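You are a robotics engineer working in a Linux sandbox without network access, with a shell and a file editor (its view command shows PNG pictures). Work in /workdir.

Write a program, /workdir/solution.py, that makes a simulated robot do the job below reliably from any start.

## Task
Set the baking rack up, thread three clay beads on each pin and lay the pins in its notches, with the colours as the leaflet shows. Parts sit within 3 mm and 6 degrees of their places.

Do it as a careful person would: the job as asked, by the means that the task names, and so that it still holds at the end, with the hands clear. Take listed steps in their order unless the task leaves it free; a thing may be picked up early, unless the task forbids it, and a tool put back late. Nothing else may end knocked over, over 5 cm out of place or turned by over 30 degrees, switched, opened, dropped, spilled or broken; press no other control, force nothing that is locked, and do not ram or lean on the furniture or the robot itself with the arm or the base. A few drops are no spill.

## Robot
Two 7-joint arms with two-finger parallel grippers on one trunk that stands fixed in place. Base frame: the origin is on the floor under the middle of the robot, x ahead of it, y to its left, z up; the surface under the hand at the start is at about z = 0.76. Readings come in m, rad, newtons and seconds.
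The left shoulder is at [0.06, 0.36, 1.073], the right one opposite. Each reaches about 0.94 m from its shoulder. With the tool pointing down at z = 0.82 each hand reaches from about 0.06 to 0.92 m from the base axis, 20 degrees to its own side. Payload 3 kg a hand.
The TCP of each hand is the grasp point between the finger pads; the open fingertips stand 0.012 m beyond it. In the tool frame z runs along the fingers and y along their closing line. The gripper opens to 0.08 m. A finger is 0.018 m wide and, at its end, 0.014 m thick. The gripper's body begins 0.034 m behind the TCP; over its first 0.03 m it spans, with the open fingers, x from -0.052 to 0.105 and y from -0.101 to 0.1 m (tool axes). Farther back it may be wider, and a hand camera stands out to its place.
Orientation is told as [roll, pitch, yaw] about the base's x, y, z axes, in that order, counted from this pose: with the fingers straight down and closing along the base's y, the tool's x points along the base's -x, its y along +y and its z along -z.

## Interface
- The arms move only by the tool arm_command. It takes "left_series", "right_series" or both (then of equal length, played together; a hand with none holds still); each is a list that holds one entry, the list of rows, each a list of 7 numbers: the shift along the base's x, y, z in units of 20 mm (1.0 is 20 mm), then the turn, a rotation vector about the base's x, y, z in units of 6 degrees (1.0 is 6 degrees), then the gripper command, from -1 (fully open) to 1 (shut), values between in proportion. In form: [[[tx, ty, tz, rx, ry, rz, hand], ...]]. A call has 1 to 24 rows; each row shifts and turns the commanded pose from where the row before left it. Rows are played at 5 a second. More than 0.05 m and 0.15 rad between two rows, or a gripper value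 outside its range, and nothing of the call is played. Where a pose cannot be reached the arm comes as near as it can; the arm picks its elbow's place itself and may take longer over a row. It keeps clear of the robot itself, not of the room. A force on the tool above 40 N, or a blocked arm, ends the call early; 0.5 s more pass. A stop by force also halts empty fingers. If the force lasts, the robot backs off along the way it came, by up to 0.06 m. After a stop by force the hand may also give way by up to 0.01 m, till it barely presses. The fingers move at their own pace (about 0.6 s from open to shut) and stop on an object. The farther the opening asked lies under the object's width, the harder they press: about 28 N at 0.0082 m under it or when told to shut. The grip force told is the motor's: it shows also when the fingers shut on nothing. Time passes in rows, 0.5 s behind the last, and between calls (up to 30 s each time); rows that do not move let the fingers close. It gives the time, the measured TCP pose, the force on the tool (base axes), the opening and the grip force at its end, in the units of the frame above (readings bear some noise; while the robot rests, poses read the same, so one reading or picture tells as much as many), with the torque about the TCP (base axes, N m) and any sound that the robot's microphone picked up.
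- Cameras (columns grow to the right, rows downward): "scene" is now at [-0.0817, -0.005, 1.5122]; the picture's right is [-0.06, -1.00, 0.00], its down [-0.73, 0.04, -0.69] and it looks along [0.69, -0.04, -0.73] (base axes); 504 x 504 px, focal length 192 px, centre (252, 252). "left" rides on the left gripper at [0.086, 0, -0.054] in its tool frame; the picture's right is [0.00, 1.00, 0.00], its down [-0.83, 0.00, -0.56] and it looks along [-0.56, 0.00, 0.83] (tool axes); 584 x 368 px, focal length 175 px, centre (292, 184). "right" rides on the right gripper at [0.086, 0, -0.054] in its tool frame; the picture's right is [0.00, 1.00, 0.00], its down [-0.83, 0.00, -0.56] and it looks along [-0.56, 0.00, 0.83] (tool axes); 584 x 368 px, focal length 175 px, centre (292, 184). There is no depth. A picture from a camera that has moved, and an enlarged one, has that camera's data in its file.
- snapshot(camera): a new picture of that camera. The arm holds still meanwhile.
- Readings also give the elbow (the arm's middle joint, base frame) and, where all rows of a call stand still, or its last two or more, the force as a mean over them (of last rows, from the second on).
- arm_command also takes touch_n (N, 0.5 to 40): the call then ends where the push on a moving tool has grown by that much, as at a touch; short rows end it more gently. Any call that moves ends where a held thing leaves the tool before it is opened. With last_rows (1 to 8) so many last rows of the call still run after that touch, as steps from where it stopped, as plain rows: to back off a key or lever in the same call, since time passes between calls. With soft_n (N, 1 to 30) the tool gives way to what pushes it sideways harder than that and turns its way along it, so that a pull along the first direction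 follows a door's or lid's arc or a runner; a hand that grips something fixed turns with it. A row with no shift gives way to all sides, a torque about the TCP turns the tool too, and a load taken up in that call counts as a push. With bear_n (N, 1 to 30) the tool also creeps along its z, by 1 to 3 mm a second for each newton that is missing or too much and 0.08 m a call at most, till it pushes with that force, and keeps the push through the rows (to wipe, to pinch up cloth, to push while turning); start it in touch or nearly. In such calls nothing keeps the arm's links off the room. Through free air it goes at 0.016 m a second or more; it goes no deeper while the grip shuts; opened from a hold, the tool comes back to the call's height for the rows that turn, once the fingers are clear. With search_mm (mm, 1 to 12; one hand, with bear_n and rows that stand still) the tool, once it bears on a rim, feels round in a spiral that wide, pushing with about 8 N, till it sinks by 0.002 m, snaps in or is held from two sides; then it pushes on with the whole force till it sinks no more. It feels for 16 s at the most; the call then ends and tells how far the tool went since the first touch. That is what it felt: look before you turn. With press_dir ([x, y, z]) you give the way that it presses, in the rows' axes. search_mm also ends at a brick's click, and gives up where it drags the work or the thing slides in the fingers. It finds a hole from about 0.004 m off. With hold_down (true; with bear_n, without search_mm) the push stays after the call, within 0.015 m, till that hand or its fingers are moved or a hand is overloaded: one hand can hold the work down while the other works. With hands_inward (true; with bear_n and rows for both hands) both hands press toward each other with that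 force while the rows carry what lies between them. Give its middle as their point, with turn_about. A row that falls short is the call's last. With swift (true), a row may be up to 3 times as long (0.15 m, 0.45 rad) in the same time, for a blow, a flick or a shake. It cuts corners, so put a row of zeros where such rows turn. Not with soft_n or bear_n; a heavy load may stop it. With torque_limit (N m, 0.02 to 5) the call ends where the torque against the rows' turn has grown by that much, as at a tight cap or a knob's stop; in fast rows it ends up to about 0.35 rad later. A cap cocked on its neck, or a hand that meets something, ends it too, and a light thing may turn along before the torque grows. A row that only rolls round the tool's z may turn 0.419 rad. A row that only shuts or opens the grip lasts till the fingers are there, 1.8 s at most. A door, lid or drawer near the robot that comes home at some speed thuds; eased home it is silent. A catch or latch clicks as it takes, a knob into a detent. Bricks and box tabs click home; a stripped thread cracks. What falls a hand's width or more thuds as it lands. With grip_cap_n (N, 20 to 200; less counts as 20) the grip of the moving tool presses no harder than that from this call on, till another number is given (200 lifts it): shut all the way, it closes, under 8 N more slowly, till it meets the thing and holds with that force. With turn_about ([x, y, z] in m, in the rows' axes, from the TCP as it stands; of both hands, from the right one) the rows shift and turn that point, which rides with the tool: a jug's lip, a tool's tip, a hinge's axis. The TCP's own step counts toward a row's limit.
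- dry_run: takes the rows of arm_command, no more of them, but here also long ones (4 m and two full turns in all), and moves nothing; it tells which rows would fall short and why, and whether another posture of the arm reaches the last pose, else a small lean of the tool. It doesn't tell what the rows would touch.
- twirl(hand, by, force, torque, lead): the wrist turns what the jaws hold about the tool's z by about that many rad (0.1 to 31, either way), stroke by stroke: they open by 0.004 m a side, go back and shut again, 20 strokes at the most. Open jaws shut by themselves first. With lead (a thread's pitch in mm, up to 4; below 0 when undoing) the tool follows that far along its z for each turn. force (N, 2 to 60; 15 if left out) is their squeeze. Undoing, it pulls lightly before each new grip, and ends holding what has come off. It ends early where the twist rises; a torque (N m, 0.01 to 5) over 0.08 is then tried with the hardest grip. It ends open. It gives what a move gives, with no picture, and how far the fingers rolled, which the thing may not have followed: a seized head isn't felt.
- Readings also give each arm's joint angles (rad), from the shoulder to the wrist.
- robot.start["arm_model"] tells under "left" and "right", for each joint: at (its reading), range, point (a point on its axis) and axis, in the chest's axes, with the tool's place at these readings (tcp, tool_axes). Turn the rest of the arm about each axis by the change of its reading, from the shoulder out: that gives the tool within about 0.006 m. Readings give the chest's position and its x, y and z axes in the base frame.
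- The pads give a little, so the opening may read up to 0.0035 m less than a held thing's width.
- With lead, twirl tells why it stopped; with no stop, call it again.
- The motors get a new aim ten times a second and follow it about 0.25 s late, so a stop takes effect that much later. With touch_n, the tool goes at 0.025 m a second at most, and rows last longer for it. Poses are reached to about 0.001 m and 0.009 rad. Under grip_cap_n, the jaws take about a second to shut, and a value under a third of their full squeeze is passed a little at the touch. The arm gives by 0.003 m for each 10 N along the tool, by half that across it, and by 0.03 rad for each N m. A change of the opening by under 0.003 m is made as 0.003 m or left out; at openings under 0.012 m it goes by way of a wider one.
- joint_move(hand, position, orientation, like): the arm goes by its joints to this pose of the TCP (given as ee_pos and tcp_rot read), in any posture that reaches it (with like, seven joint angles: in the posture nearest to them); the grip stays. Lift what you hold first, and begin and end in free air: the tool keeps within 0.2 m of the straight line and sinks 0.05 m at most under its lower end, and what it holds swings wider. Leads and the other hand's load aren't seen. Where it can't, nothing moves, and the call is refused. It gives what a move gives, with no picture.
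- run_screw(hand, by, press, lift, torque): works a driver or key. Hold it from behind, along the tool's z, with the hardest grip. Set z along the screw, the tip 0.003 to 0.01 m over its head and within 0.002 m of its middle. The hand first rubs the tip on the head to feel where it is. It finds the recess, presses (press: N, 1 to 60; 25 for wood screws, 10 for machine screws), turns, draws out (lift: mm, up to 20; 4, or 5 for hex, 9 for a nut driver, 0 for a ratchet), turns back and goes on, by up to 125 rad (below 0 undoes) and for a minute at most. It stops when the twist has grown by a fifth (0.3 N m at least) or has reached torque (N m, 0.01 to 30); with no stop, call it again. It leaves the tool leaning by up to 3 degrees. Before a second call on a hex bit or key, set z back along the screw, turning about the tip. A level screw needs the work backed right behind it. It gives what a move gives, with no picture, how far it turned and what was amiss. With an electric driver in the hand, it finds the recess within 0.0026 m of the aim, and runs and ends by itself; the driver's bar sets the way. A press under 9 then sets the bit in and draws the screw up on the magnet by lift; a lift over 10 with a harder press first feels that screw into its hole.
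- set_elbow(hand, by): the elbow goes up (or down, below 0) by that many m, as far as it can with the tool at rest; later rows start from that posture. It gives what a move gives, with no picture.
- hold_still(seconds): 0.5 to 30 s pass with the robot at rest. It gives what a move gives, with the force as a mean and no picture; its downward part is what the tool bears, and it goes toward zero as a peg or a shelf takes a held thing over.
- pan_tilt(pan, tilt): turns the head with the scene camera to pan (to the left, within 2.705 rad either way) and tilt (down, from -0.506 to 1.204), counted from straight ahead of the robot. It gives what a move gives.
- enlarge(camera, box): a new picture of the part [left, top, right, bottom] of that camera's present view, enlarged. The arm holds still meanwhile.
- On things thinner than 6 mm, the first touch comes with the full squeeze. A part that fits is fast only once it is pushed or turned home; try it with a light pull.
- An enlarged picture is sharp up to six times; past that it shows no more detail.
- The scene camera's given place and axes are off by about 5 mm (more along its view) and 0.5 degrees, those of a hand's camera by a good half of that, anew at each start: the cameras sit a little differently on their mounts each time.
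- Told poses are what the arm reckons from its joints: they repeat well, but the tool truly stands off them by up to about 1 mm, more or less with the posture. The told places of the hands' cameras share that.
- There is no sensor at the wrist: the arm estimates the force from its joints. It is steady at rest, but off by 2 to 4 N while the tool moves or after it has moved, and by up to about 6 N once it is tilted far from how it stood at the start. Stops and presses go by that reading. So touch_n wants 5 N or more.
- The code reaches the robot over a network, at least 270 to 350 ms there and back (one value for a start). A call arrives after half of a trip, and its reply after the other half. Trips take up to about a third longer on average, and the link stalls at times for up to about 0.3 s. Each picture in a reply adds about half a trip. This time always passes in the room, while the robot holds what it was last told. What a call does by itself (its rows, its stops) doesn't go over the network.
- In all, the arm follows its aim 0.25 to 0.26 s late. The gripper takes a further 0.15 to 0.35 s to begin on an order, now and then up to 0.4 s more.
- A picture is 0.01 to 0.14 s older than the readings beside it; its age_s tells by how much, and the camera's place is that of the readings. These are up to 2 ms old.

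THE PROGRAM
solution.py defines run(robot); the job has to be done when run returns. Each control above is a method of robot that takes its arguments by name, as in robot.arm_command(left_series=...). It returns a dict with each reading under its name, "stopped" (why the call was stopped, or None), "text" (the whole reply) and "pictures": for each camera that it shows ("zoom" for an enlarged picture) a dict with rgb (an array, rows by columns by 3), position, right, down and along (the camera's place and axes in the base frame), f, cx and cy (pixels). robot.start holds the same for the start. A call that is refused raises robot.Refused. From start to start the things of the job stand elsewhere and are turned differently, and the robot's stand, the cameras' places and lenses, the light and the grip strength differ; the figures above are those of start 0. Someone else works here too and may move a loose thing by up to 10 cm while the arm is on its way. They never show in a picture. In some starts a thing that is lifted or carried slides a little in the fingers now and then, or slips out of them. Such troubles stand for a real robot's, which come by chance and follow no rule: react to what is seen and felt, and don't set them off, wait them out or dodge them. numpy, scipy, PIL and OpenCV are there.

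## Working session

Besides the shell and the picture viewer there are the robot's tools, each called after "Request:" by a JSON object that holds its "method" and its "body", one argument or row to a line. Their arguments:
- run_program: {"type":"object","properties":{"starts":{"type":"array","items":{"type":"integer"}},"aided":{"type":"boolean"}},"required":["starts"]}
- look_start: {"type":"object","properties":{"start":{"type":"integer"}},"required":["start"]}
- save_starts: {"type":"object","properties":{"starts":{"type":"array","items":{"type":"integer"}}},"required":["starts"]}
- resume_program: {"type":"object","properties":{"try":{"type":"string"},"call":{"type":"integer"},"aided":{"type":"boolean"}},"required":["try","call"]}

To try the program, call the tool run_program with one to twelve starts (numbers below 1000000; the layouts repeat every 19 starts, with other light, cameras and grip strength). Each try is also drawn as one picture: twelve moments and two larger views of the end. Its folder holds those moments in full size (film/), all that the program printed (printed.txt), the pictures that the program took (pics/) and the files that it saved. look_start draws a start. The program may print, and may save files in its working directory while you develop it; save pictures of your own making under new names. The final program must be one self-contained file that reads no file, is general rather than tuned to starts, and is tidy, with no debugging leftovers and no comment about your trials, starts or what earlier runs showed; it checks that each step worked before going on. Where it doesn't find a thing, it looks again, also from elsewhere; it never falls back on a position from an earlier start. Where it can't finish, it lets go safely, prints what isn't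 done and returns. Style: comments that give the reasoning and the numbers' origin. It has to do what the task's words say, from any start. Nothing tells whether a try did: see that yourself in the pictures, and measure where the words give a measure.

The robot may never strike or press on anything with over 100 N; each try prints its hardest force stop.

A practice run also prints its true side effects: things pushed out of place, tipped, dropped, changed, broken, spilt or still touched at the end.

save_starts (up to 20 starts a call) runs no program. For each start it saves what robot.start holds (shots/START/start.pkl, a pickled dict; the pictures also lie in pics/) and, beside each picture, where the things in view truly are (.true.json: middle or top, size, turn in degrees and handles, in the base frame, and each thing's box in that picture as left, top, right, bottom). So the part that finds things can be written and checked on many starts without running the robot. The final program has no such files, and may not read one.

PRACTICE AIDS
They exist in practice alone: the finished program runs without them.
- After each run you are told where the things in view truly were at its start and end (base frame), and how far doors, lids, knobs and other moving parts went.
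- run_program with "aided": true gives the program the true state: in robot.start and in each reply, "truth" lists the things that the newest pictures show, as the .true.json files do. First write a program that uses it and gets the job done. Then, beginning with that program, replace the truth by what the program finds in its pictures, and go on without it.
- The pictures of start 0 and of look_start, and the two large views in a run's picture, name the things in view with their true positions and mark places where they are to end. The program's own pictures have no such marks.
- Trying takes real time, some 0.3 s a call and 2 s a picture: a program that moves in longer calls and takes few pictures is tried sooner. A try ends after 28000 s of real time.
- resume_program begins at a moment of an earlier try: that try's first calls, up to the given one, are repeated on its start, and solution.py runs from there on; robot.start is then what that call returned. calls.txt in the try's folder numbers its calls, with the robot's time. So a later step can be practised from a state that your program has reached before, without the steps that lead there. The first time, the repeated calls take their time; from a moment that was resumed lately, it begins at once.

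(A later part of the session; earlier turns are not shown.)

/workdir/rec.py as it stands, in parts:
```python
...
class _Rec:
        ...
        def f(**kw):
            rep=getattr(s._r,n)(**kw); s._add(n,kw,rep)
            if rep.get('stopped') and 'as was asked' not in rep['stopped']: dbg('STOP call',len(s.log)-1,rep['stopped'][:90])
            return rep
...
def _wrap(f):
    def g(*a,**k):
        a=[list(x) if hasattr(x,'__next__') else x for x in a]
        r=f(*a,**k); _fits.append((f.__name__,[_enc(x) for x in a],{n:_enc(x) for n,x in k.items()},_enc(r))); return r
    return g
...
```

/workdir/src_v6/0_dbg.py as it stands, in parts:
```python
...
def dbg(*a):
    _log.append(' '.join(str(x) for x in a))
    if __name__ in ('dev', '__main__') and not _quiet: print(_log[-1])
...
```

Request:
{"method": "run_program", "body": {
  "starts": [120,121,122,123,124,125,126,127,128,129],
  "aided": true
}}

```text
start 120: the program crashed; ended at 2555 s after 1250 calls; force stops 0; side effects: none; picture: runs/046_start120/film.png
truly, at the start (base frame, m): notched rack side middle [0.635, 0.265, 0.797], turned -90.0 degrees; notched rack side middle [0.635, 0.225, 0.797], turned -90.0 degrees; bead pin middle [0.57, 0.15, 0.835], turned -90.0 degrees; clay bead middle [0.476, 0.161, 0.779], turned 31.0 degrees; clay bead middle [0.574, -0.258, 0.779], turned 33.0 degrees; clay bead middle [0.672, -0.231, 0.779], turned 146.0 degrees; bead pin middle [0.635, 0.15, 0.835], turned -90.0 degrees; clay bead middle [0.596, -0.168, 0.779], turned 29.0 degrees; clay bead middle [0.785, -0.236, 0.77], turned 87.0 degrees; clay bead middle [0.57, -0.112, 0.779], turned -110.0 degrees; bead pin middle [0.7, 0.15, 0.835], turned -90.0 degrees; clay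 bead middle [0.508, -0.014, 0.779], turned -55.0 degrees; clay bead middle [0.691, -0.326, 0.77], turned -26.0 degrees; clay bead middle [0.484, -0.084, 0.779], turned -111.0 degrees; baking rack base middle [0.66, 0.01, 0.776], turned -90.0 degrees; bead board middle [0.62, 0.01, 0.775], turned -90.0 degrees
truly, at the end (base frame, m): notched rack side middle [0.661, 0.048, 0.797], turned -90.0 degrees; notched rack side middle [0.66, -0.029, 0.797], turned -90.0 degrees; bead pin middle [0.62, 0.01, 0.809], turned -180.0 degrees; clay bead middle [0.672, 0.093, 0.788], turned -35.0 degrees; clay bead middle [0.682, 0.078, 0.797], turned -46.0 degrees; clay bead middle [0.692, 0.063, 0.806], turned -161.0 degrees; bead pin middle [0.61, 0.089, 0.778], turned 81.0 degrees; clay bead middle [0.596, 0.091, 0.779], turned 81.0 degrees; clay bead middle [0.632, 0.085, 0.779], turned 84.0 degrees; clay bead middle [0.652, 0.082, 0.779], turned 82.0 degrees; bead pin middle [0.683, 0.076, 0.799], turned -134.0 degrees; clay bead middle [0.62, 0.031, 0.809], turned 180.0 degrees; clay bead middle [0.62, 0.011, 0.809], turned -31.0 degrees; clay bead middle [0.62, -0.009, 0.809], turned 0.0 degrees
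['FAIL', 'FAIL', 'ok']
Traceback (most recent call last):
  File "solution.py", line 2618, in run
    finally: open('dbg.txt','w').write('\n'.join(_log)+'\n'); _pk.dump(r.log,open('log.pkl','wb')); _pk.dump(_fits,open('fits.pkl','wb'))
                                                                                                    ~~~~~~~~^^^^^^^^^^^^^^^^^^^^^^^^^^^^^
TypeError: cannot pickle 'generator' object

start 121: the program crashed; ended at 4217 s after 1950 calls; force stops 0; side effects: bead orange on the floor; picture: runs/046_start121/film.png
truly, at the start (base frame, m): notched rack side middle [0.849, 0.092, 0.797], turned -135.0 degrees; notched rack side middle [0.82, 0.064, 0.797], turned -135.0 degrees; bead pin middle [0.721, 0.057, 0.835], turned -135.0 degrees; clay bead middle [0.614, 0.075, 0.779], turned 169.0 degrees; clay bead middle [0.619, 0.01, 0.779], turned 24.0 degrees; clay bead middle [0.382, -0.174, 0.779], turned 41.0 degrees; bead pin middle [0.767, 0.011, 0.835], turned -135.0 degrees; clay bead middle [0.544, 0.005, 0.779], turned -15.0 degrees; clay bead middle [0.508, -0.025, 0.779], turned 35.0 degrees; clay bead middle [0.547, -0.206, 0.779], turned 98.0 degrees; clay bead middle [0.518, -0.278, 0.779], turned -59.0 degrees; clay bead middle [0.613, -0.242, 0.779], turned -86.0 degrees; clay bead middle [0.42, -0.253, 0.779], turned -66.0 degrees; bead board middle [0.658, -0.078, 0.775], turned -135.0 degrees; baking rack base middle [0.686, -0.106, 0.776], turned -135.0 degrees
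truly, at the end (base frame, m): notched rack side middle [0.713, -0.079, 0.797], turned -135.0 degrees; notched rack side middle [0.659, -0.133, 0.797], turned -135.0 degrees; bead pin middle [0.658, -0.078, 0.809], turned 135.0 degrees; clay bead middle [0.767, -0.071, 0.788], turned 135.0 degrees; clay bead middle [0.757, -0.086, 0.797], turned -80.0 degrees; clay bead middle [0.343, -0.702, 0.01], turned 102.0 degrees; bead pin middle [0.735, -0.053, 0.793], turned 155.0 degrees; clay bead middle [0.728, -0.033, 0.784], turned 10.0 degrees; clay bead middle [0.734, -0.051, 0.791], turned 11.0 degrees; clay bead middle [0.74, -0.069, 0.798], turned 7.0 degrees; bead pin middle [0.755, -0.087, 0.799], turned 139.0 degrees; clay bead middle [0.673, -0.064, 0.809], turned 135.0 degrees; clay bead middle [0.659, -0.078, 0.809], turned -45.0 degrees; clay bead middle [0.645, -0.092, 0.809], turned 135.0 degrees
['FAIL', 'FAIL', 'ok']
Traceback (most recent call last):
  File "solution.py", line 2618, in run
    finally: open('dbg.txt','w').write('\n'.join(_log)+'\n'); _pk.dump(r.log,open('log.pkl','wb')); _pk.dump(_fits,open('fits.pkl','wb'))
                                                                                                    ~~~~~~~~^^^^^^^^^^^^^^^^^^^^^^^^^^^^^
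TypeError: cannot pickle 'generator' object

start 122: the program crashed; ended at 4313 s after 2201 calls; force stops 0; side effects: none; picture: runs/046_start122/film.png
truly, at the start (base frame, m): notched rack side middle [0.849, 0.163, 0.797], turned -135.0 degrees; notched rack side middle [0.82, 0.134, 0.797], turned -135.0 degrees; bead pin middle [0.721, 0.127, 0.835], turned -135.0 degrees; clay bead middle [0.466, -0.028, 0.779], turned -16.0 degrees; clay bead middle [0.57, 0.016, 0.779], turned -91.0 degrees; bead pin middle [0.767, 0.081, 0.835], turned -135.0 degrees; clay bead middle [0.472, -0.231, 0.779], turned -66.0 degrees; clay bead middle [0.601, 0.132, 0.779], turned 136.0 degrees; clay bead middle [0.535, -0.213, 0.779], turned -9.0 degrees; bead pin middle [0.813, 0.035, 0.835], turned -135.0 degrees; clay bead middle [0.53, -0.293, 0.779], turned 2.0 degrees; clay bead middle [0.49, 0.088, 0.77], turned 24.0 degrees; clay bead middle [0.52, -0.149, 0.779], turned 72.0 degrees; bead rack leaflet middle [0.837, -0.218, 0.893], turned -138.0 degrees; burnt clay offcut middle [0.686, -0.459, 0.766], turned -135.0 degrees; burnt clay offcut middle [0.646, -0.471, 0.764], turned -83.0 degrees
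truly, at the end (base frame, m): notched rack side middle [0.713, -0.008, 0.797], turned -135.0 degrees; notched rack side middle [0.658, -0.063, 0.797], turned -135.0 degrees; bead pin middle [0.656, -0.008, 0.809], turned 135.0 degrees; clay bead middle [0.729, -0.049, 0.809], turned 136.0 degrees; clay bead middle [0.715, -0.064, 0.809], turned 136.0 degrees; clay bead middle [0.7, -0.078, 0.809], turned 135.0 degrees; bead pin middle [0.625, 0.05, 0.778], turned 136.0 degrees; clay bead middle [0.606, 0.032, 0.779], turned 136.0 degrees; clay bead middle [0.668, -0.053, 0.793], turned -24.0 degrees; bead pin middle [0.714, -0.064, 0.809], turned 135.0 degrees; clay bead middle [0.657, -0.007, 0.809], turned 135.0 degrees; clay bead middle [0.643, -0.021, 0.809], turned 135.0 degrees; kitchen scale tare button middle [0.48, -0.841, 0.929], slid to -0.0 (shut 0.0, open 0.002)
truly, parts that move: top cupboard drawer slides from 0 (shut) to 475 (open) mm: 0 at the start, 0 to 0 on the way, 0 at the end; kitchen scale tare button slides from 0 (shut) to 2 (open) mm: -0 at the start, -0 to -0 on the way, -0 at the end
['ok', 'FAIL', 'ok', 'ok']
Traceback (most recent call last):
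  File "solution.py", line 2618, in run
    finally: open('dbg.txt','w').write('\n'.join(_log)+'\n'); _pk.dump(r.log,open('log.pkl','wb')); _pk.dump(_fits,open('fits.pkl','wb'))
                                                                                                    ~~~~~~~~^^^^^^^^^^^^^^^^^^^^^^^^^^^^^
TypeError: cannot pickle 'generator' object

start 123: the program crashed; ended at 1387 s after 798 calls; force stops 0; side effects: none; picture: runs/046_start123/film.png
truly, at the start (base frame, m): notched rack side middle [0.585, 0.665, 0.797], turned -90.0 degrees; notched rack side middle [0.585, 0.625, 0.797], turned -90.0 degrees; bead pin middle [0.52, 0.55, 0.835], turned -90.0 degrees; clay bead middle [0.568, 0.096, 0.77], turned 139.0 degrees; clay bead middle [0.407, 0.309, 0.77], turned 12.0 degrees; clay bead middle [0.474, 0.463, 0.779], turned 159.0 degrees; bead pin middle [0.585, 0.55, 0.835], turned -90.0 degrees; clay bead middle [0.655, 0.241, 0.779], turned 10.0 degrees; clay bead middle [0.67, 0.096, 0.77], turned 161.0 degrees; clay bead middle [0.471, 0.132, 0.779], turned -102.0 degrees; bead pin middle [0.65, 0.55, 0.835], turned -90.0 degrees; clay bead middle [0.454, 0.181, 0.779], turned 63.0 degrees; clay bead middle [0.766, 0.144, 0.77], turned 150.0 degrees; clay bead middle [0.408, 0.239, 0.77], turned 119.0 degrees; bead board middle [0.57, 0.41, 0.775], turned -90.0 degrees; baking rack base middle [0.61, 0.41, 0.776], turned -90.0 degrees
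truly, at the end (base frame, m): notched rack side middle [0.61, 0.448, 0.797], turned -90.0 degrees; notched rack side middle [0.61, 0.371, 0.797], turned -90.0 degrees; bead pin middle [0.571, 0.41, 0.809], turned -180.0 degrees; clay bead middle [0.65, 0.43, 0.809], turned -180.0 degrees; clay bead middle [0.65, 0.41, 0.809], turned 3.0 degrees; clay bead middle [0.651, 0.39, 0.809], turned -180.0 degrees; bead pin middle [0.61, 0.409, 0.809], turned 0.0 degrees; clay bead middle [0.61, 0.429, 0.809], turned 0.0 degrees; clay bead middle [0.61, 0.408, 0.809], turned -180.0 degrees; clay bead middle [0.61, 0.388, 0.809], turned -180.0 degrees; bead pin middle [0.65, 0.409, 0.809], turned 0.0 degrees; clay bead middle [0.57, 0.431, 0.809], turned 0.0 degrees; clay bead middle [0.571, 0.41, 0.809], turned 0.0 degrees; clay bead middle [0.571, 0.39, 0.809], turned -180.0 degrees
['ok', 'ok', 'ok', 'ok', 'ok']
Traceback (most recent call last):
  File "solution.py", line 2618, in run
    finally: open('dbg.txt','w').write('\n'.join(_log)+'\n'); _pk.dump(r.log,open('log.pkl','wb')); _pk.dump(_fits,open('fits.pkl','wb'))
                                                                                                    ~~~~~~~~^^^^^^^^^^^^^^^^^^^^^^^^^^^^^
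TypeError: cannot pickle 'generator' object

start 124: the program crashed; ended at 1988 s after 964 calls; force stops 0; side effects: none; picture: runs/046_start124/film.png
truly, at the start (base frame, m): notched rack side middle [0.585, 0.315, 0.797], turned -90.0 degrees; notched rack side middle [0.585, 0.275, 0.797], turned -90.0 degrees; bead pin middle [0.52, 0.2, 0.835], turned -90.0 degrees; clay bead middle [0.449, -0.071, 0.779], turned 25.0 degrees; clay bead middle [0.616, -0.231, 0.779], turned 174.0 degrees; clay bead middle [0.428, 0.142, 0.779], turned -118.0 degrees; bead pin middle [0.585, 0.2, 0.835], turned -90.0 degrees; clay bead middle [0.425, 0.093, 0.779], turned 162.0 degrees; clay bead middle [0.473, -0.017, 0.779], turned -140.0 degrees; clay bead middle [0.45, -0.293, 0.77], turned 64.0 degrees; bead pin middle [0.65, 0.2, 0.835], turned -90.0 degrees; clay bead middle [0.56, -0.225, 0.779], turned -141.0 degrees; clay bead middle [0.487, 0.115, 0.779], turned 55.0 degrees; clay bead middle [0.733, -0.21, 0.77], turned 90.0 degrees; bead board middle [0.57, 0.06, 0.775], turned -90.0 degrees; baking rack base middle [0.61, 0.06, 0.776], turned -90.0 degrees
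truly, at the end (base frame, m): notched rack side middle [0.61, 0.098, 0.797], turned -90.0 degrees; notched rack side middle [0.61, 0.021, 0.797], turned -90.0 degrees; bead pin middle [0.571, 0.06, 0.809], turned 0.0 degrees; clay bead middle [0.689, 0.161, 0.779], turned -36.0 degrees; clay bead middle [0.702, 0.178, 0.779], turned -33.0 degrees; clay bead middle [0.714, 0.195, 0.779], turned -36.0 degrees; bead pin middle [0.61, 0.058, 0.809], turned 0.0 degrees; clay bead middle [0.61, 0.081, 0.809], turned 0.0 degrees; clay bead middle [0.61, 0.059, 0.809], turned 180.0 degrees; clay bead middle [0.61, 0.039, 0.809], turned 180.0 degrees; bead pin middle [0.699, 0.174, 0.778], turned -35.0 degrees; clay bead middle [0.571, 0.08, 0.809], turned -180.0 degrees; clay bead middle [0.571, 0.059, 0.809], turned 0.0 degrees; clay bead middle [0.571, 0.039, 0.809], turned 0.0 degrees
['FAIL', 'ok', 'ok', 'ok']
Traceback (most recent call last):
  File "solution.py", line 2618, in run
    finally: open('dbg.txt','w').write('\n'.join(_log)+'\n'); _pk.dump(r.log,open('log.pkl','wb')); _pk.dump(_fits,open('fits.pkl','wb'))
                                                                                                    ~~~~~~~~^^^^^^^^^^^^^^^^^^^^^^^^^^^^^
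TypeError: cannot pickle 'generator' object

start 125: the program ran to its end; ended at 902 s after 522 calls; force stops 0; side effects: none; picture: runs/046_start125/film.png
truly, at the start (base frame, m): notched rack side middle [0.813, 0.127, 0.797], turned -135.0 degrees; notched rack side middle [0.785, 0.099, 0.797], turned -135.0 degrees; bead pin middle [0.686, 0.092, 0.835], turned -135.0 degrees; clay bead middle [0.34, -0.169, 0.779], turned 42.0 degrees; clay bead middle [0.713, 0.012, 0.779], turned 113.0 degrees; clay bead middle [0.479, 0.001, 0.779], turned -80.0 degrees; bead pin middle [0.732, 0.046, 0.835], turned -135.0 degrees; clay bead middle [0.437, -0.202, 0.779], turned -152.0 degrees; clay bead middle [0.45, -0.035, 0.779], turned -160.0 degrees; clay bead middle [0.386, -0.076, 0.779], turned 134.0 degrees; bead pin middle [0.778, 0.0, 0.835], turned -135.0 degrees; clay bead middle [0.373, -0.119, 0.779], turned -2.0 degrees; clay bead middle [0.438, -0.259, 0.779], turned -132.0 degrees; clay bead middle [0.54, 0.044, 0.779], turned -20.0 degrees; baking rack base middle [0.651, -0.071, 0.776], turned -135.0 degrees; bead rack leaflet middle [0.822, -0.254, 0.893], turned -139.0 degrees
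truly, at the end (base frame, m): notched rack side middle [0.678, -0.043, 0.797], turned -135.0 degrees; notched rack side middle [0.624, -0.098, 0.797], turned -135.0 degrees; bead pin middle [0.621, -0.044, 0.809], turned -45.0 degrees; clay bead middle [0.693, -0.084, 0.809], turned 135.0 degrees; clay bead middle [0.679, -0.099, 0.809], turned 135.0 degrees; clay bead middle [0.665, -0.113, 0.809], turned 135.0 degrees; bead pin middle [0.65, -0.071, 0.809], turned 136.0 degrees; clay bead middle [0.665, -0.056, 0.809], turned 136.0 degrees; clay bead middle [0.651, -0.07, 0.809], turned 136.0 degrees; clay bead middle [0.637, -0.085, 0.809], turned 136.0 degrees; bead pin middle [0.678, -0.099, 0.809], turned -45.0 degrees; clay bead middle [0.637, -0.028, 0.809], turned -45.0 degrees; clay bead middle [0.622, -0.043, 0.809], turned 135.0 degrees; clay bead middle [0.608, -0.057, 0.809], turned -45.0 degrees
['ok', 'ok', 'ok', 'ok', 'ok']

start 126: the program crashed; ended at 1643 s after 855 calls; force stops 0; side effects: none; picture: runs/046_start126/film.png
truly, at the start (base frame, m): notched rack side middle [0.813, 0.198, 0.797], turned -135.0 degrees; notched rack side middle [0.785, 0.17, 0.797], turned -135.0 degrees; bead pin middle [0.686, 0.163, 0.835], turned -135.0 degrees; clay bead middle [0.634, 0.129, 0.779], turned -115.0 degrees; clay bead middle [0.357, -0.211, 0.77], turned -38.0 degrees; bead pin middle [0.732, 0.117, 0.835], turned -135.0 degrees; clay bead middle [0.421, -0.214, 0.77], turned 139.0 degrees; clay bead middle [0.474, 0.03, 0.779], turned 104.0 degrees; clay bead middle [0.559, 0.121, 0.779], turned -108.0 degrees; bead pin middle [0.778, 0.071, 0.835], turned -135.0 degrees; clay bead middle [0.424, 0.019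, 0.779], turned -159.0 degrees; clay bead middle [0.353, -0.114, 0.779], turned 162.0 degrees; clay bead middle [0.491, -0.025, 0.779], turned -154.0 degrees; burnt clay offcut middle [0.651, -0.424, 0.766], turned -135.0 degrees; burnt clay offcut middle [0.611, -0.435, 0.764], turned -83.0 degrees; bead rack leaflet middle [0.873, -0.12, 0.893], turned -133.0 degrees
truly, at the end (base frame, m): notched rack side middle [0.678, 0.027, 0.797], turned -135.0 degrees; notched rack side middle [0.623, -0.027, 0.797], turned -135.0 degrees; bead pin middle [0.62, 0.028, 0.809], turned 135.0 degrees; clay bead middle [0.758, 0.017, 0.779], turned 178.0 degrees; clay bead middle [0.758, -0.003, 0.779], turned -1.0 degrees; clay bead middle [0.759, -0.023, 0.78], turned -2.0 degrees; bead pin middle [0.649, 0.0, 0.809], turned 135.0 degrees; clay bead middle [0.664, 0.015, 0.809], turned 135.0 degrees; clay bead middle [0.65, 0.0, 0.809], turned 136.0 degrees; clay bead middle [0.636, -0.014, 0.809], turned 136.0 degrees; bead pin middle [0.758, -0.001, 0.779], turned -179.0 degrees; clay bead middle [0.636, 0.043, 0.809], turned 135.0 degrees; clay bead middle [0.621, 0.028, 0.809], turned 135.0 degrees; clay bead middle [0.607, 0.014, 0.809], turned 135.0 degrees; kitchen scale tare button middle [0.445, -0.805, 0.929], slid to -0.0 (shut 0.0, open 0.002)
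truly, parts that move: kitchen scale tare button slides from 0 (shut) to 2 (open) mm: -0 at the start, -0 to -0 on the way, -0 at the end
['FAIL', 'ok', 'ok', 'ok']
Traceback (most recent call last):
  File "solution.py", line 2618, in run
    finally: open('dbg.txt','w').write('\n'.join(_log)+'\n'); _pk.dump(r.log,open('log.pkl','wb')); _pk.dump(_fits,open('fits.pkl','wb'))
                                                                                                    ~~~~~~~~^^^^^^^^^^^^^^^^^^^^^^^^^^^^^
TypeError: cannot pickle 'generator' object

start 127: the program crashed; ended at 3507 s after 1777 calls; force stops 0; side effects: bead pin1 on the floor; bead blue on the floor; bead white on the floor; bead teal on the floor; picture: runs/046_start127/film.png
truly, at the start (base frame, m): notched rack side middle [0.884, 0.198, 0.797], turned -135.0 degrees; notched rack side middle [0.856, 0.17, 0.797], turned -135.0 degrees; bead pin middle [0.757, 0.163, 0.835], turned -135.0 degrees; clay bead middle [0.791, 0.079, 0.779], turned -135.0 degrees; clay bead middle [0.609, 0.056, 0.779], turned 86.0 degrees; clay bead middle [0.617, -0.163, 0.779], turned 58.0 degrees; bead pin middle [0.803, 0.117, 0.835], turned -135.0 degrees; clay bead middle [0.631, -0.042, 0.779], turned 135.0 degrees; clay bead middle [0.574, 0.174, 0.77], turned -154.0 degrees; clay bead middle [0.528, -0.097, 0.779], turned 168.0 degrees; bead pin middle [0.849, 0.071, 0.835], turned -135.0 degrees; clay bead middle [0.588, -0.235, 0.779], turned -62.0 degrees; clay bead middle [0.548, -0.152, 0.779], turned -85.0 degrees; clay bead middle [0.437, -0.034, 0.779], turned -172.0 degrees; bead rack leaflet middle [0.868, -0.192, 0.893], turned -135.0 degrees; baking rack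 base middle [0.721, 0.0, 0.776], turned -135.0 degrees
truly, at the end (base frame, m): notched rack side middle [0.748, 0.028, 0.797], turned -135.0 degrees; notched rack side middle [0.694, -0.028, 0.797], turned -135.0 degrees; bead pin middle [0.663, 0.079, 0.779], turned -26.0 degrees; clay bead middle [0.764, -0.014, 0.809], turned 135.0 degrees; clay bead middle [0.75, -0.028, 0.809], turned -45.0 degrees; clay bead middle [0.734, -0.043, 0.809], turned -45.0 degrees; bead pin middle [0.502, -0.13, 0.009], turned -157.0 degrees; clay bead middle [0.511, -0.15, 0.01], turned 23.0 degrees; clay bead middle [0.501, -0.126, 0.01], turned 23.0 degrees; clay bead middle [0.482, -0.084, 0.01], turned 24.0 degrees; bead pin middle [0.748, -0.029, 0.81], turned 135.0 degrees; clay bead middle [0.663, 0.078, 0.779], turned 154.0 degrees; clay bead middle [0.65, 0.054, 0.779], turned -26.0 degrees
truly, parts that move: top cupboard drawer slides from 0 (shut) to 475 (open) mm: 0 at the start, 0 to 0 on the way, 0 at the end
['ok', 'FAIL', 'FAIL', 'ok']
Traceback (most recent call last):
  File "solution.py", line 2618, in run
    finally: open('dbg.txt','w').write('\n'.join(_log)+'\n'); _pk.dump(r.log,open('log.pkl','wb')); _pk.dump(_fits,open('fits.pkl','wb'))
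                                                                                                    ~~~~~~~~^^^^^^^^^^^^^^^^^^^^^^^^^^^^^
TypeError: cannot pickle 'generator' object

start 128: the program crashed; ended at 2350 s after 1180 calls; force stops 0; side effects: none; picture: runs/046_start128/film.png
truly, at the start (base frame, m): notched rack side middle [0.884, 0.198, 0.797], turned -135.0 degrees; notched rack side middle [0.856, 0.17, 0.797], turned -135.0 degrees; bead pin middle [0.757, 0.163, 0.835], turned -135.0 degrees; clay bead middle [0.584, -0.031, 0.779], turned -99.0 degrees; clay bead middle [0.662, 0.119, 0.779], turned 61.0 degrees; clay bead middle [0.636, 0.153, 0.779], turned 48.0 degrees; bead pin middle [0.803, 0.117, 0.835], turned -135.0 degrees; clay bead middle [0.678, 0.17, 0.779], turned -17.0 degrees; clay bead middle [0.466, -0.228, 0.77], turned -7.0 degrees; clay bead middle [0.457, -0.115, 0.779], turned -146.0 degrees; bead pin middle [0.849, 0.071, 0.835], turned -135.0 degrees; clay bead middle [0.542, 0.032, 0.779], turned -120.0 degrees; clay bead middle [0.619, 0.048, 0.779], turned 180.0 degrees; clay bead middle [0.504, -0.278, 0.77], turned 95.0 degrees; bead board middle [0.693, 0.028, 0.775], turned -135.0 degrees; baking rack base middle [0.721, 0.0, 0.776], turned -135.0 degrees
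truly, at the end (base frame, m): notched rack side middle [0.748, 0.028, 0.797], turned -135.0 degrees; notched rack side middle [0.694, -0.028, 0.797], turned -135.0 degrees; bead pin middle [0.743, 0.099, 0.781], turned -174.0 degrees; clay bead middle [0.67, 0.092, 0.78], turned 8.0 degrees; clay bead middle [0.673, 0.072, 0.783], turned 177.0 degrees; clay bead middle [0.678, 0.033, 0.794], turned 35.0 degrees; bead pin middle [0.72, -0.001, 0.809], turned 135.0 degrees; clay bead middle [0.736, 0.015, 0.809], turned 135.0 degrees; clay bead middle [0.721, 0.0, 0.809], turned -45.0 degrees; clay bead middle [0.706, -0.015, 0.809], turned 135.0 degrees; bead pin middle [0.673, 0.07, 0.785], turned -155.0 degrees; clay bead middle [0.738, 0.12, 0.779], turned -155.0 degrees; clay bead middle [0.743, 0.098, 0.78], turned -166.0 degrees; clay bead middle [0.748, 0.078, 0.782], turned -179.0 degrees
['FAIL', 'ok', 'FAIL', 'ok']
Traceback (most recent call last):
  File "solution.py", line 2618, in run
    finally: open('dbg.txt','w').write('\n'.join(_log)+'\n'); _pk.dump(r.log,open('log.pkl','wb')); _pk.dump(_fits,open('fits.pkl','wb'))
                                                                                                    ~~~~~~~~^^^^^^^^^^^^^^^^^^^^^^^^^^^^^
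TypeError: cannot pickle 'generator' object

start 129: the program crashed; ended at 2598 s after 1256 calls; force stops 0; side effects: none; picture: runs/046_start129/film.png
truly, at the start (base frame, m): notched rack side middle [0.635, 0.265, 0.797], turned -90.0 degrees; notched rack side middle [0.635, 0.225, 0.797], turned -90.0 degrees; bead pin middle [0.57, 0.15, 0.835], turned -90.0 degrees; clay bead middle [0.509, 0.039, 0.779], turned 156.0 degrees; clay bead middle [0.635, -0.218, 0.779], turned -15.0 degrees; clay bead middle [0.716, -0.265, 0.779], turned 29.0 degrees; bead pin middle [0.635, 0.15, 0.835], turned -90.0 degrees; clay bead middle [0.458, -0.155, 0.77], turned 7.0 degrees; clay bead middle [0.51, -0.275, 0.779], turned -24.0 degrees; clay bead middle [0.455, -0.276, 0.77], turned 91.0 degrees; bead pin middle [0.7, 0.15, 0.835], turned -90.0 degrees; clay bead middle [0.705, -0.203, 0.779], turned 61.0 degrees; clay bead middle [0.657, -0.107, 0.779], turned 172.0 degrees; clay bead middle [0.576, -0.098, 0.779], turned -43.0 degrees; bead board middle [0.62, 0.01, 0.775], turned -90.0 degrees; baking rack base middle [0.66, 0.01, 0.776], turned -90.0 degrees
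truly, at the end (base frame, m): notched rack side middle [0.659, 0.048, 0.797], turned -90.0 degrees; notched rack side middle [0.659, -0.029, 0.797], turned -90.0 degrees; bead pin middle [0.619, 0.01, 0.809], turned 0.0 degrees; clay bead middle [0.7, 0.03, 0.809], turned -180.0 degrees; clay bead middle [0.7, 0.01, 0.809], turned -180.0 degrees; clay bead middle [0.7, -0.01, 0.809], turned 0.0 degrees; bead pin middle [0.66, 0.024, 0.809], turned -1.0 degrees; clay bead middle [0.66, 0.032, 0.809], turned 179.0 degrees; clay bead middle [0.659, 0.012, 0.809], turned -1.0 degrees; clay bead middle [0.659, -0.008, 0.809], turned -1.0 degrees; bead pin middle [0.7, 0.009, 0.809], turned -180.0 degrees; clay bead middle [0.619, 0.03, 0.809], turned 0.0 degrees; clay bead middle [0.619, 0.01, 0.809], turned 180.0 degrees; clay bead middle [0.619, -0.01, 0.809], turned 0.0 degrees
['FAIL', 'FAIL', 'ok']
Traceback (most recent call last):
  File "solution.py", line 2618, in run
    finally: open('dbg.txt','w').write('\n'.join(_log)+'\n'); _pk.dump(r.log,open('log.pkl','wb')); _pk.dump(_fits,open('fits.pkl','wb'))
                                                                                                    ~~~~~~~~^^^^^^^^^^^^^^^^^^^^^^^^^^^^^
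TypeError: cannot pickle 'generator' object
```

```bash
cd /workdir; python3 - <<'E'
import re
s=open('rec.py').read()
s=s.replace("def g(*a,**k):\n        r=f(*a,**k);","def g(*a,**k):\n        a=[list(x) if hasattr(x,'__next__') else x for x in a]\n        r=f(*a,**k);")
open('rec.py','w').write(s)
E
cat > lp.sh <<'E'
#!/bin/sh
# pin stage of the log, repeats folded
r=$1; shift
for s in "$@"; do echo "== $s"; sed -n '/^pin 0/,$p' runs/${r}_start$s/dbg.txt | grep -E "DROP|RESULT|TROUBLE|loose pin|shift pin|^pin|ESCAPE|stand" | sed -E 's/TROUBLE (.*) [0-9.]+ \[.*/T \1/' | python3 -c "
import sys,re
seen={};out=[]
for l in sys.stdin:
    l=re.sub(r' +',' ',l.strip()); k=re.sub(r'[-0-9. ]+','',l)
    if l.startswith(('DROP','RESULT')): seen={}
    seen[k]=seen.get(k,0)+1
    if seen[k]<=1 or (seen[k]<=2 and 'loose' in l): out.append(l[:150])
print('\n'.join(out))"; done
E
chmod +x lp.sh; ./lp.sh 046 120 121 122 124 126 127 128 129; for s in 120 121 122 123 124 125 126 127 128 129; do echo "$s: $(sed '/^pin 0/,$d' runs/046_start$s/dbg.txt | grep -E "TROUBLE|^shift|ESCAPE" | cut -c1-40 | sed 's/TROUBLE toppled.*/t/' | tr '\n' '|')"; done
```

```text
== 120
pin 0 right -45
DROP 9 26 call 459 [-18. 39. 239.] 11
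T the right hand's fingers are empty
loose pin [-64.8 19.9 14.8] [0.71 0.52 0.48] [5.2 4.5 5.4] [[-64.0, 22.0, 16.0]]
T no hand can get at the far pin
loose pin [-64.5 21.6 17.3] [0.72 0.51 0.47] [1.5 1.5 1.3] [[-64.0, 22.0, 16.0]]
RESULT 0 FAIL
pin 1 right -46
DROP 16 36 call 812 [ -8. -9. 241.] 14
T the right hand's fingers are empty
loose pin [-79. -50.3 -3.1] [0.15 0.99 0. ] [ 8.5 24.2 25.1] [[-79.0, -51.0, -4.0]]
T no hand can get at the middle pin
loose pin [-79.8 -50.6 -4.3] [0.16 0.99 0.03] [ 7.8 24.7 25.7] [[-79.0, -51.0, -4.0]]
RESULT 1 FAIL
pin 2 right -45
DROP 13 36 call 1153 [-33. -64. 195.] 3
T the right hand's fingers are empty
loose pin [-44.7 -89.3 5.5] [-0.02 0.96 0.29] [0.9 1. 2.2] [[-44.0, -89.0, 5.0]]
shift pin 2 left 0
loose pin [ 8.4 -105.9 -2.6] [-1. -0.06 -0. ] [1.9 1.9 2.1] [[9.0, -106.0, -4.0]]
pin 2 left 35
RESULT 2 ok
== 121
pin 0 right -35
DROP 11 27 call 465 [ -4. 40. 195.] 27
T the right hand's fingers are empty
loose pin [-58.7 19.3 20.2] [0.62 0.53 0.59] [ 1.4 -0.6 26. ] [[-58.0, 21.0, 23.0]]
pin 0 right 19
T the fingers met something on their way down
loose pin [-66.9 30.9 14. ] [0.85 0.29 0.44] [ 0.6 0.8 35.1] [[-69.0, 30.0, 15.0]]
T the right hand stopped: stopped in row 3 (right hand): the held thing left the tool; the commanded pose is now the measured one
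T the far pin is not to be found
RESULT 0 FAIL
pin 1 left -45
DROP 8 24 call 1466 [-18. -9. 195.] 11
T the left hand's fingers are empty
loose pin [-72.3 -3.1 9.7] [0.44 0.83 0.34] [2.7 1.9 1.8] [[-71.0, -3.0, 10.0]]
T no hand can get at the middle pin
loose pin [-72.3 -4.7 7.9] [0.42 0.82 0.38] [1.9 2.6 3.4] [[-71.0, -3.0, 10.0]]
RESULT 1 FAIL
pin 2 left -45
DROP 5 24 call 1820 [-53. -68. 195.] -6
T the left hand's fingers are empty
loose pin [-71.8 -75.2 11.8] [0.62 0.67 0.4 ] [0.8 0.9 0.8] [[-72.0, -76.0, 13.0]]
shift pin 2 right 0
loose pin [ 1. -104.5 -4.4] [ 1. -0. 0.01] [0.5 0.6 0.9] [[1.0, -104.0, -4.0]]
pin 2 left 44
RESULT 2 ok
== 122
pin 0 left -45
DROP 20 25 call 412 [ 58. 39. 102.] 45
T the left hand's fingers are empty
pin 0 left 45
RESULT 0 ok
pin 1 left -45
DROP 13 24 call 479 [ 45. -2. 194.] 39
T the left hand's fingers are empty
loose pin [-27.6 -15.1 36.8] [ 0.82 0.19 -0.55] [ 0. 28.4 28.8] [[-27.0, -15.0, 36.0]]
shift pin 1 right 0
T the middle pin is not to be found
RESULT 1 FAIL
pin 2 left -45
DROP 0 24 call 2109 [-116. -85. 195.] -34
T the left hand's fingers are empty
pin 2 left -45
RESULT 2 ok
pin 0 left 45
RESULT 0 ok
== 124
pin 0 right -45
DROP 5 36 call 441 [-96. 40. 240.] -24
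T the right hand's fingers are empty
loose pin [-121.7 94.3 -3.8] [-0.81 0.58 -0. ] [-2.2 -0.3 0.2] [[-115.0, 89.0, -5.0]]
T no hand can get at the far pin
loose pin [-114.4 88.9 -3.7] [-0.82 0.57 0. ] [6.9 8.5 9.2] [[-115.0, 89.0, -5.0]]
RESULT 0 FAIL
pin 1 left -45
DROP 14 22 call 830 [ 57. -0. 132.] 45
T the left hand's fingers are empty
RESULT 1 ok
pin 2 left -55
DROP 6 27 call 882 [-57. -69. 194.] -17
T the left hand's fingers are empty
loose pin [ -57.7 -101.7 -3.1] [ 0.85 -0.53 -0. ] [0.5 4.6 7.3] [[-58.0, -102.0, -4.0]]
pin 2 left 35
RESULT 2 ok
RESULT 1 ok
== 126
pin 0 left -45
DROP 2 25 call 403 [-102. 39. 240.] -27
T the left hand's fingers are empty
loose pin [-83.1 69.2 -2.5] [0.72 0.69 0.01] [15.8 16. 15.9] [[-75.0, 76.0, -4.0]]
T no hand can get at the far pin
loose pin [-75.4 76.8 -2.9] [ 0.73 0.69 -0. ] [4.9 4.9 4.9] [[-75.0, 76.0, -4.0]]
RESULT 0 FAIL
pin 1 left -45
DROP 18 24 call 780 [ 57. 0. 101.] 45
T the left hand's fingers are empty
RESULT 1 ok
pin 2 left -55
DROP 15 21 call 824 [ 56. -40. 101.] 35
T the left hand's fingers are empty
RESULT 2 ok
RESULT 1 ok
== 127
pin 0 left -45
DROP 20 28 call 428 [ 58. 40. 142.] 45
T the left hand's fingers are empty
RESULT 0 ok
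pin 1 left -45
DROP 20 43 call 494 [ 46. -251. 195.] 0
T the left hand's fingers are empty
T the middle pin is not to be found
RESULT 1 FAIL
pin 2 left -45
DROP 14 24 call 1439 [ 58. -40. 194.] 45
T the left hand's fingers are empty
loose pin [-13.6 -96.5 -4.3] [ 0.94 0.34 -0.02] [ 3.1 3.7 11.4] [[-14.0, -96.0, -4.0]]
T no hand can get at the near pin
loose pin [-12.6 -97.6 -3.7] [ 0.95 0.33 -0. ] [ 2.8 3.2 10.9] [[-14.0, -96.0, -4.0]]
RESULT 2 FAIL
RESULT 0 ok
== 128
pin 0 left -45
DROP 6 38 call 409 [ -9. -149. 300.] -15
T the left hand's fingers are empty
T no hand can look there
loose pin [-13.5 -82.4 3.2] [0.58 0.78 0.22] [-0.1 0.3 20. ] [[-14.0, -83.0, 2.0]]
T no hand can get at the far pin
loose pin [-15. -84.1 1.6] [0.58 0.78 0.23] [ 0.8 1.3 21.7] [[-14.0, -83.0, 2.0]]
RESULT 0 FAIL
pin 1 left -45
DROP 20 24 call 818 [ 56. -1. 100.] 45
T the left hand's fingers are empty
RESULT 1 ok
pin 2 left -45
DROP 3 24 call 846 [-77. -74. 195.] -17
T the left hand's fingers are empty
loose pin [-84.5 -53.4 -2.6] [0.5 0.87 0.06] [0.6 3.8 3.8] [[-85.0, -54.0, -2.0]]
T no hand can get at the near pin
loose pin [-84.8 -53.5 -2.4] [0.52 0.85 0.06] [0.1 3.3 3.2] [[-85.0, -54.0, -2.0]]
RESULT 2 FAIL
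RESULT 1 ok
== 129
pin 0 right -44
DROP 14 36 call 435 [-28. 41. 240.] 7
T the right hand's fingers are empty
loose pin [-82.4 45.1 -2.7] [-0.05 1. -0.02] [0.9 1.1 4.2] [[-81.0, 45.0, -4.0]]
T no hand can get at the far pin
loose pin [-80.5 44.7 -4.5] [-0.08 1. -0.01] [1.3 1.6 4.8] [[-81.0, 45.0, -4.0]]
pin 0 left 15
T the far pin is not to be seen in the hand
stand [ 0.3 0.4 18.5]
pin 0 right -44
RESULT 0 FAIL
pin 1 right -44
DROP 0 36 call 844 [-134. -23. 240.] -41
T the right hand's fingers are empty
loose pin [-82.4 35.7 -4.5] [ 0.01 1. -0.01] [-3.2 1.8 3.1] [[-84.0, 27.0, -4.0]]
pin 1 left 16
pin 1 right 45
T the left hand's fingers are empty
T no hand can get at the middle pin
RESULT 1 FAIL
pin 2 right -55
DROP 5 41 call 1164 [-100. -79. 194.] -36
T the right hand's fingers are empty
loose pin [-144.8 -93.1 16.9] [-1. -0.09 -0.02] [2. 4.2 7. ] [[-144.0, -93.0, 17.0]]
pin 2 left 36
RESULT 2 ok
120: TROUBLE bead 2 of the far pin is no long|
121: TROUBLE bead 1 of the middle pin is no l|
122: 
123: 
124: 
125: 
126: 
127: shift bead 1 of the far pin left 8 0.04|
128: TROUBLE bead 2 of the middle pin is no l|
129: 
```

```bash
cd /workdir && ls && wc -l src/*.py && cat mk.sh final.py
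```

```text
__pycache__
cal.pkl
cal2.pkl
dev.py
dump.pkl
e1.py
e2.py
ed.py
final.py
fitlib.py
fs.pkl
lg.sh
lib0.py
lp.sh
mk.sh
mk_fs.py
mont.py
p1.py
p2.py
p3.py
p4.py
p5.py
pic.py
pics
rec.py
runs
shots
sim.py
solution.py
spot_res.pkl
src
src_v1
src_v2
src_v3
src_v4
src_v5
src_v6
start0
t1.py
t2.py
t_a.py
t_acc.py
t_b.py
t_board.py
t_cal.py
t_cand.py
t_col.py
t_drag.py
t_dump.py
t_end.py
t_fall.py
t_fall2.py
t_fall3.py
t_fall4.py
t_fing.py
t_fing2.py
t_fing3.py
t_flip.py
t_flip2.py
t_flip3.py
t_fs.py
t_ik.py
t_ins.py
t_judge.py
t_leaf.py
t_lie.py
t_log.py
t_m.py
t_m2.py
t_m3.py
t_nom.py
t_pd.py
t_pins.py
t_plate.py
t_shape.py
t_show.py
t_spot.py
t_stop.py
t_survey.py
t_truth.py
t_up.py
t_why.py
tab.py
v
x_base.py
x_drag.py
x_drop.py
x_ins.py
x_jm.py
x_pdrop.py
x_prec.py
x_res.py
x_side.py
x_survey.py
x_thread.py
     8 src/0_dbg.py
   318 src/a_arm.py
   217 src/b_cam.py
    55 src/c_kit.py
   178 src/d_plan.py
    72 src/e_eye.py
   428 src/f_see.py
   451 src/g_job.py
   814 src/h_job.py
  2541 total
#!/bin/sh
cat src/[0a-h]_*.py "$@" rec.py > solution.py
"""Build the clean solution.py from src/ and lint it."""
import ast,glob,sys,builtins,re
text=open('src/head.txt').read()+''.join(open(f).read() for f in sorted(glob.glob('src/[a-h]_*.py')))
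lines=text.split('\n'); drop=set()
for n in ast.walk(ast.parse(text)):
    if isinstance(n,ast.Expr) and isinstance(n.value,ast.Call) and getattr(n.value.func,'id','')=='dbg':
        assert lines[n.lineno-1].lstrip().startswith('dbg('),lines[n.lineno-1]
        drop|=set(range(n.lineno-1,n.end_lineno))
text='\n'.join(l for i,l in enumerate(lines) if i not in drop)
assert 'dbg' not in text and 'truth' not in text
tree=ast.parse(text)
loads=[n.id for n in ast.walk(tree) if isinstance(n,ast.Name) and isinstance(n.ctx,ast.Load)]
attrs=[n.attr for n in ast.walk(tree) if isinstance(n,ast.Attribute) and isinstance(n.ctx,ast.Load)]
defined=set(dir(builtins))
for n in ast.walk(tree):
    if isinstance(n,ast.Name) and not isinstance(n.ctx,ast.Load): defined.add(n.id)
    if isinstance(n,(ast.FunctionDef,ast.ClassDef)):
        defined.add(n.name)
        if n.name not in loads+attrs+['run','__init__']: print('unused def',n.name,n.lineno)
    if isinstance(n,ast.arg): defined.add(n.arg)
    if isinstance(n,ast.ExceptHandler) and n.name: defined.add(n.name)
    if isinstance(n,ast.alias):
        defined.add(n.asname or n.name)
        if (n.asname or n.name) not in loads: print('unused import',n.name)
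    if isinstance(n,ast.Attribute) and isinstance(n.ctx,ast.Store) and n.attr not in attrs: print('unused attr',n.attr,n.lineno)
    if isinstance(n,ast.FunctionDef):
        own=[m.id for m in ast.walk(n) if isinstance(m,ast.Name) and isinstance(m.ctx,ast.Load)]
        for m in ast.walk(n):
            if isinstance(m,ast.Name) and isinstance(m.ctx,ast.Store) and m.id not in own+['_'] and not any(isinstance(k,ast.Nonlocal) and m.id in k.names for k in ast.walk(n)): print('unused local',m.id,m.lineno)
            if isinstance(m,ast.arg) and m.arg not in own+['_','self']: print('unused arg',m.arg,m.lineno)
            if isinstance(m,ast.ExceptHandler) and m.name and m.name not in own: print('unused exc',m.lineno)
for n in tree.body:
    if isinstance(n,ast.Assign):
        for m in ast.walk(n.targets[0]):
            if isinstance(m,ast.Name) and m.id not in loads: print('unused global',m.id)
for x in set(loads)-defined: print('undefined',x)
print(len(text.split('\n')),'lines; over 120:',sum(len(l)>120 for l in text.split('\n')),'max',max(map(len,text.split('\n'))))
open(sys.argv[1] if len(sys.argv)>1 else 'solution.py','w').write(text)
```

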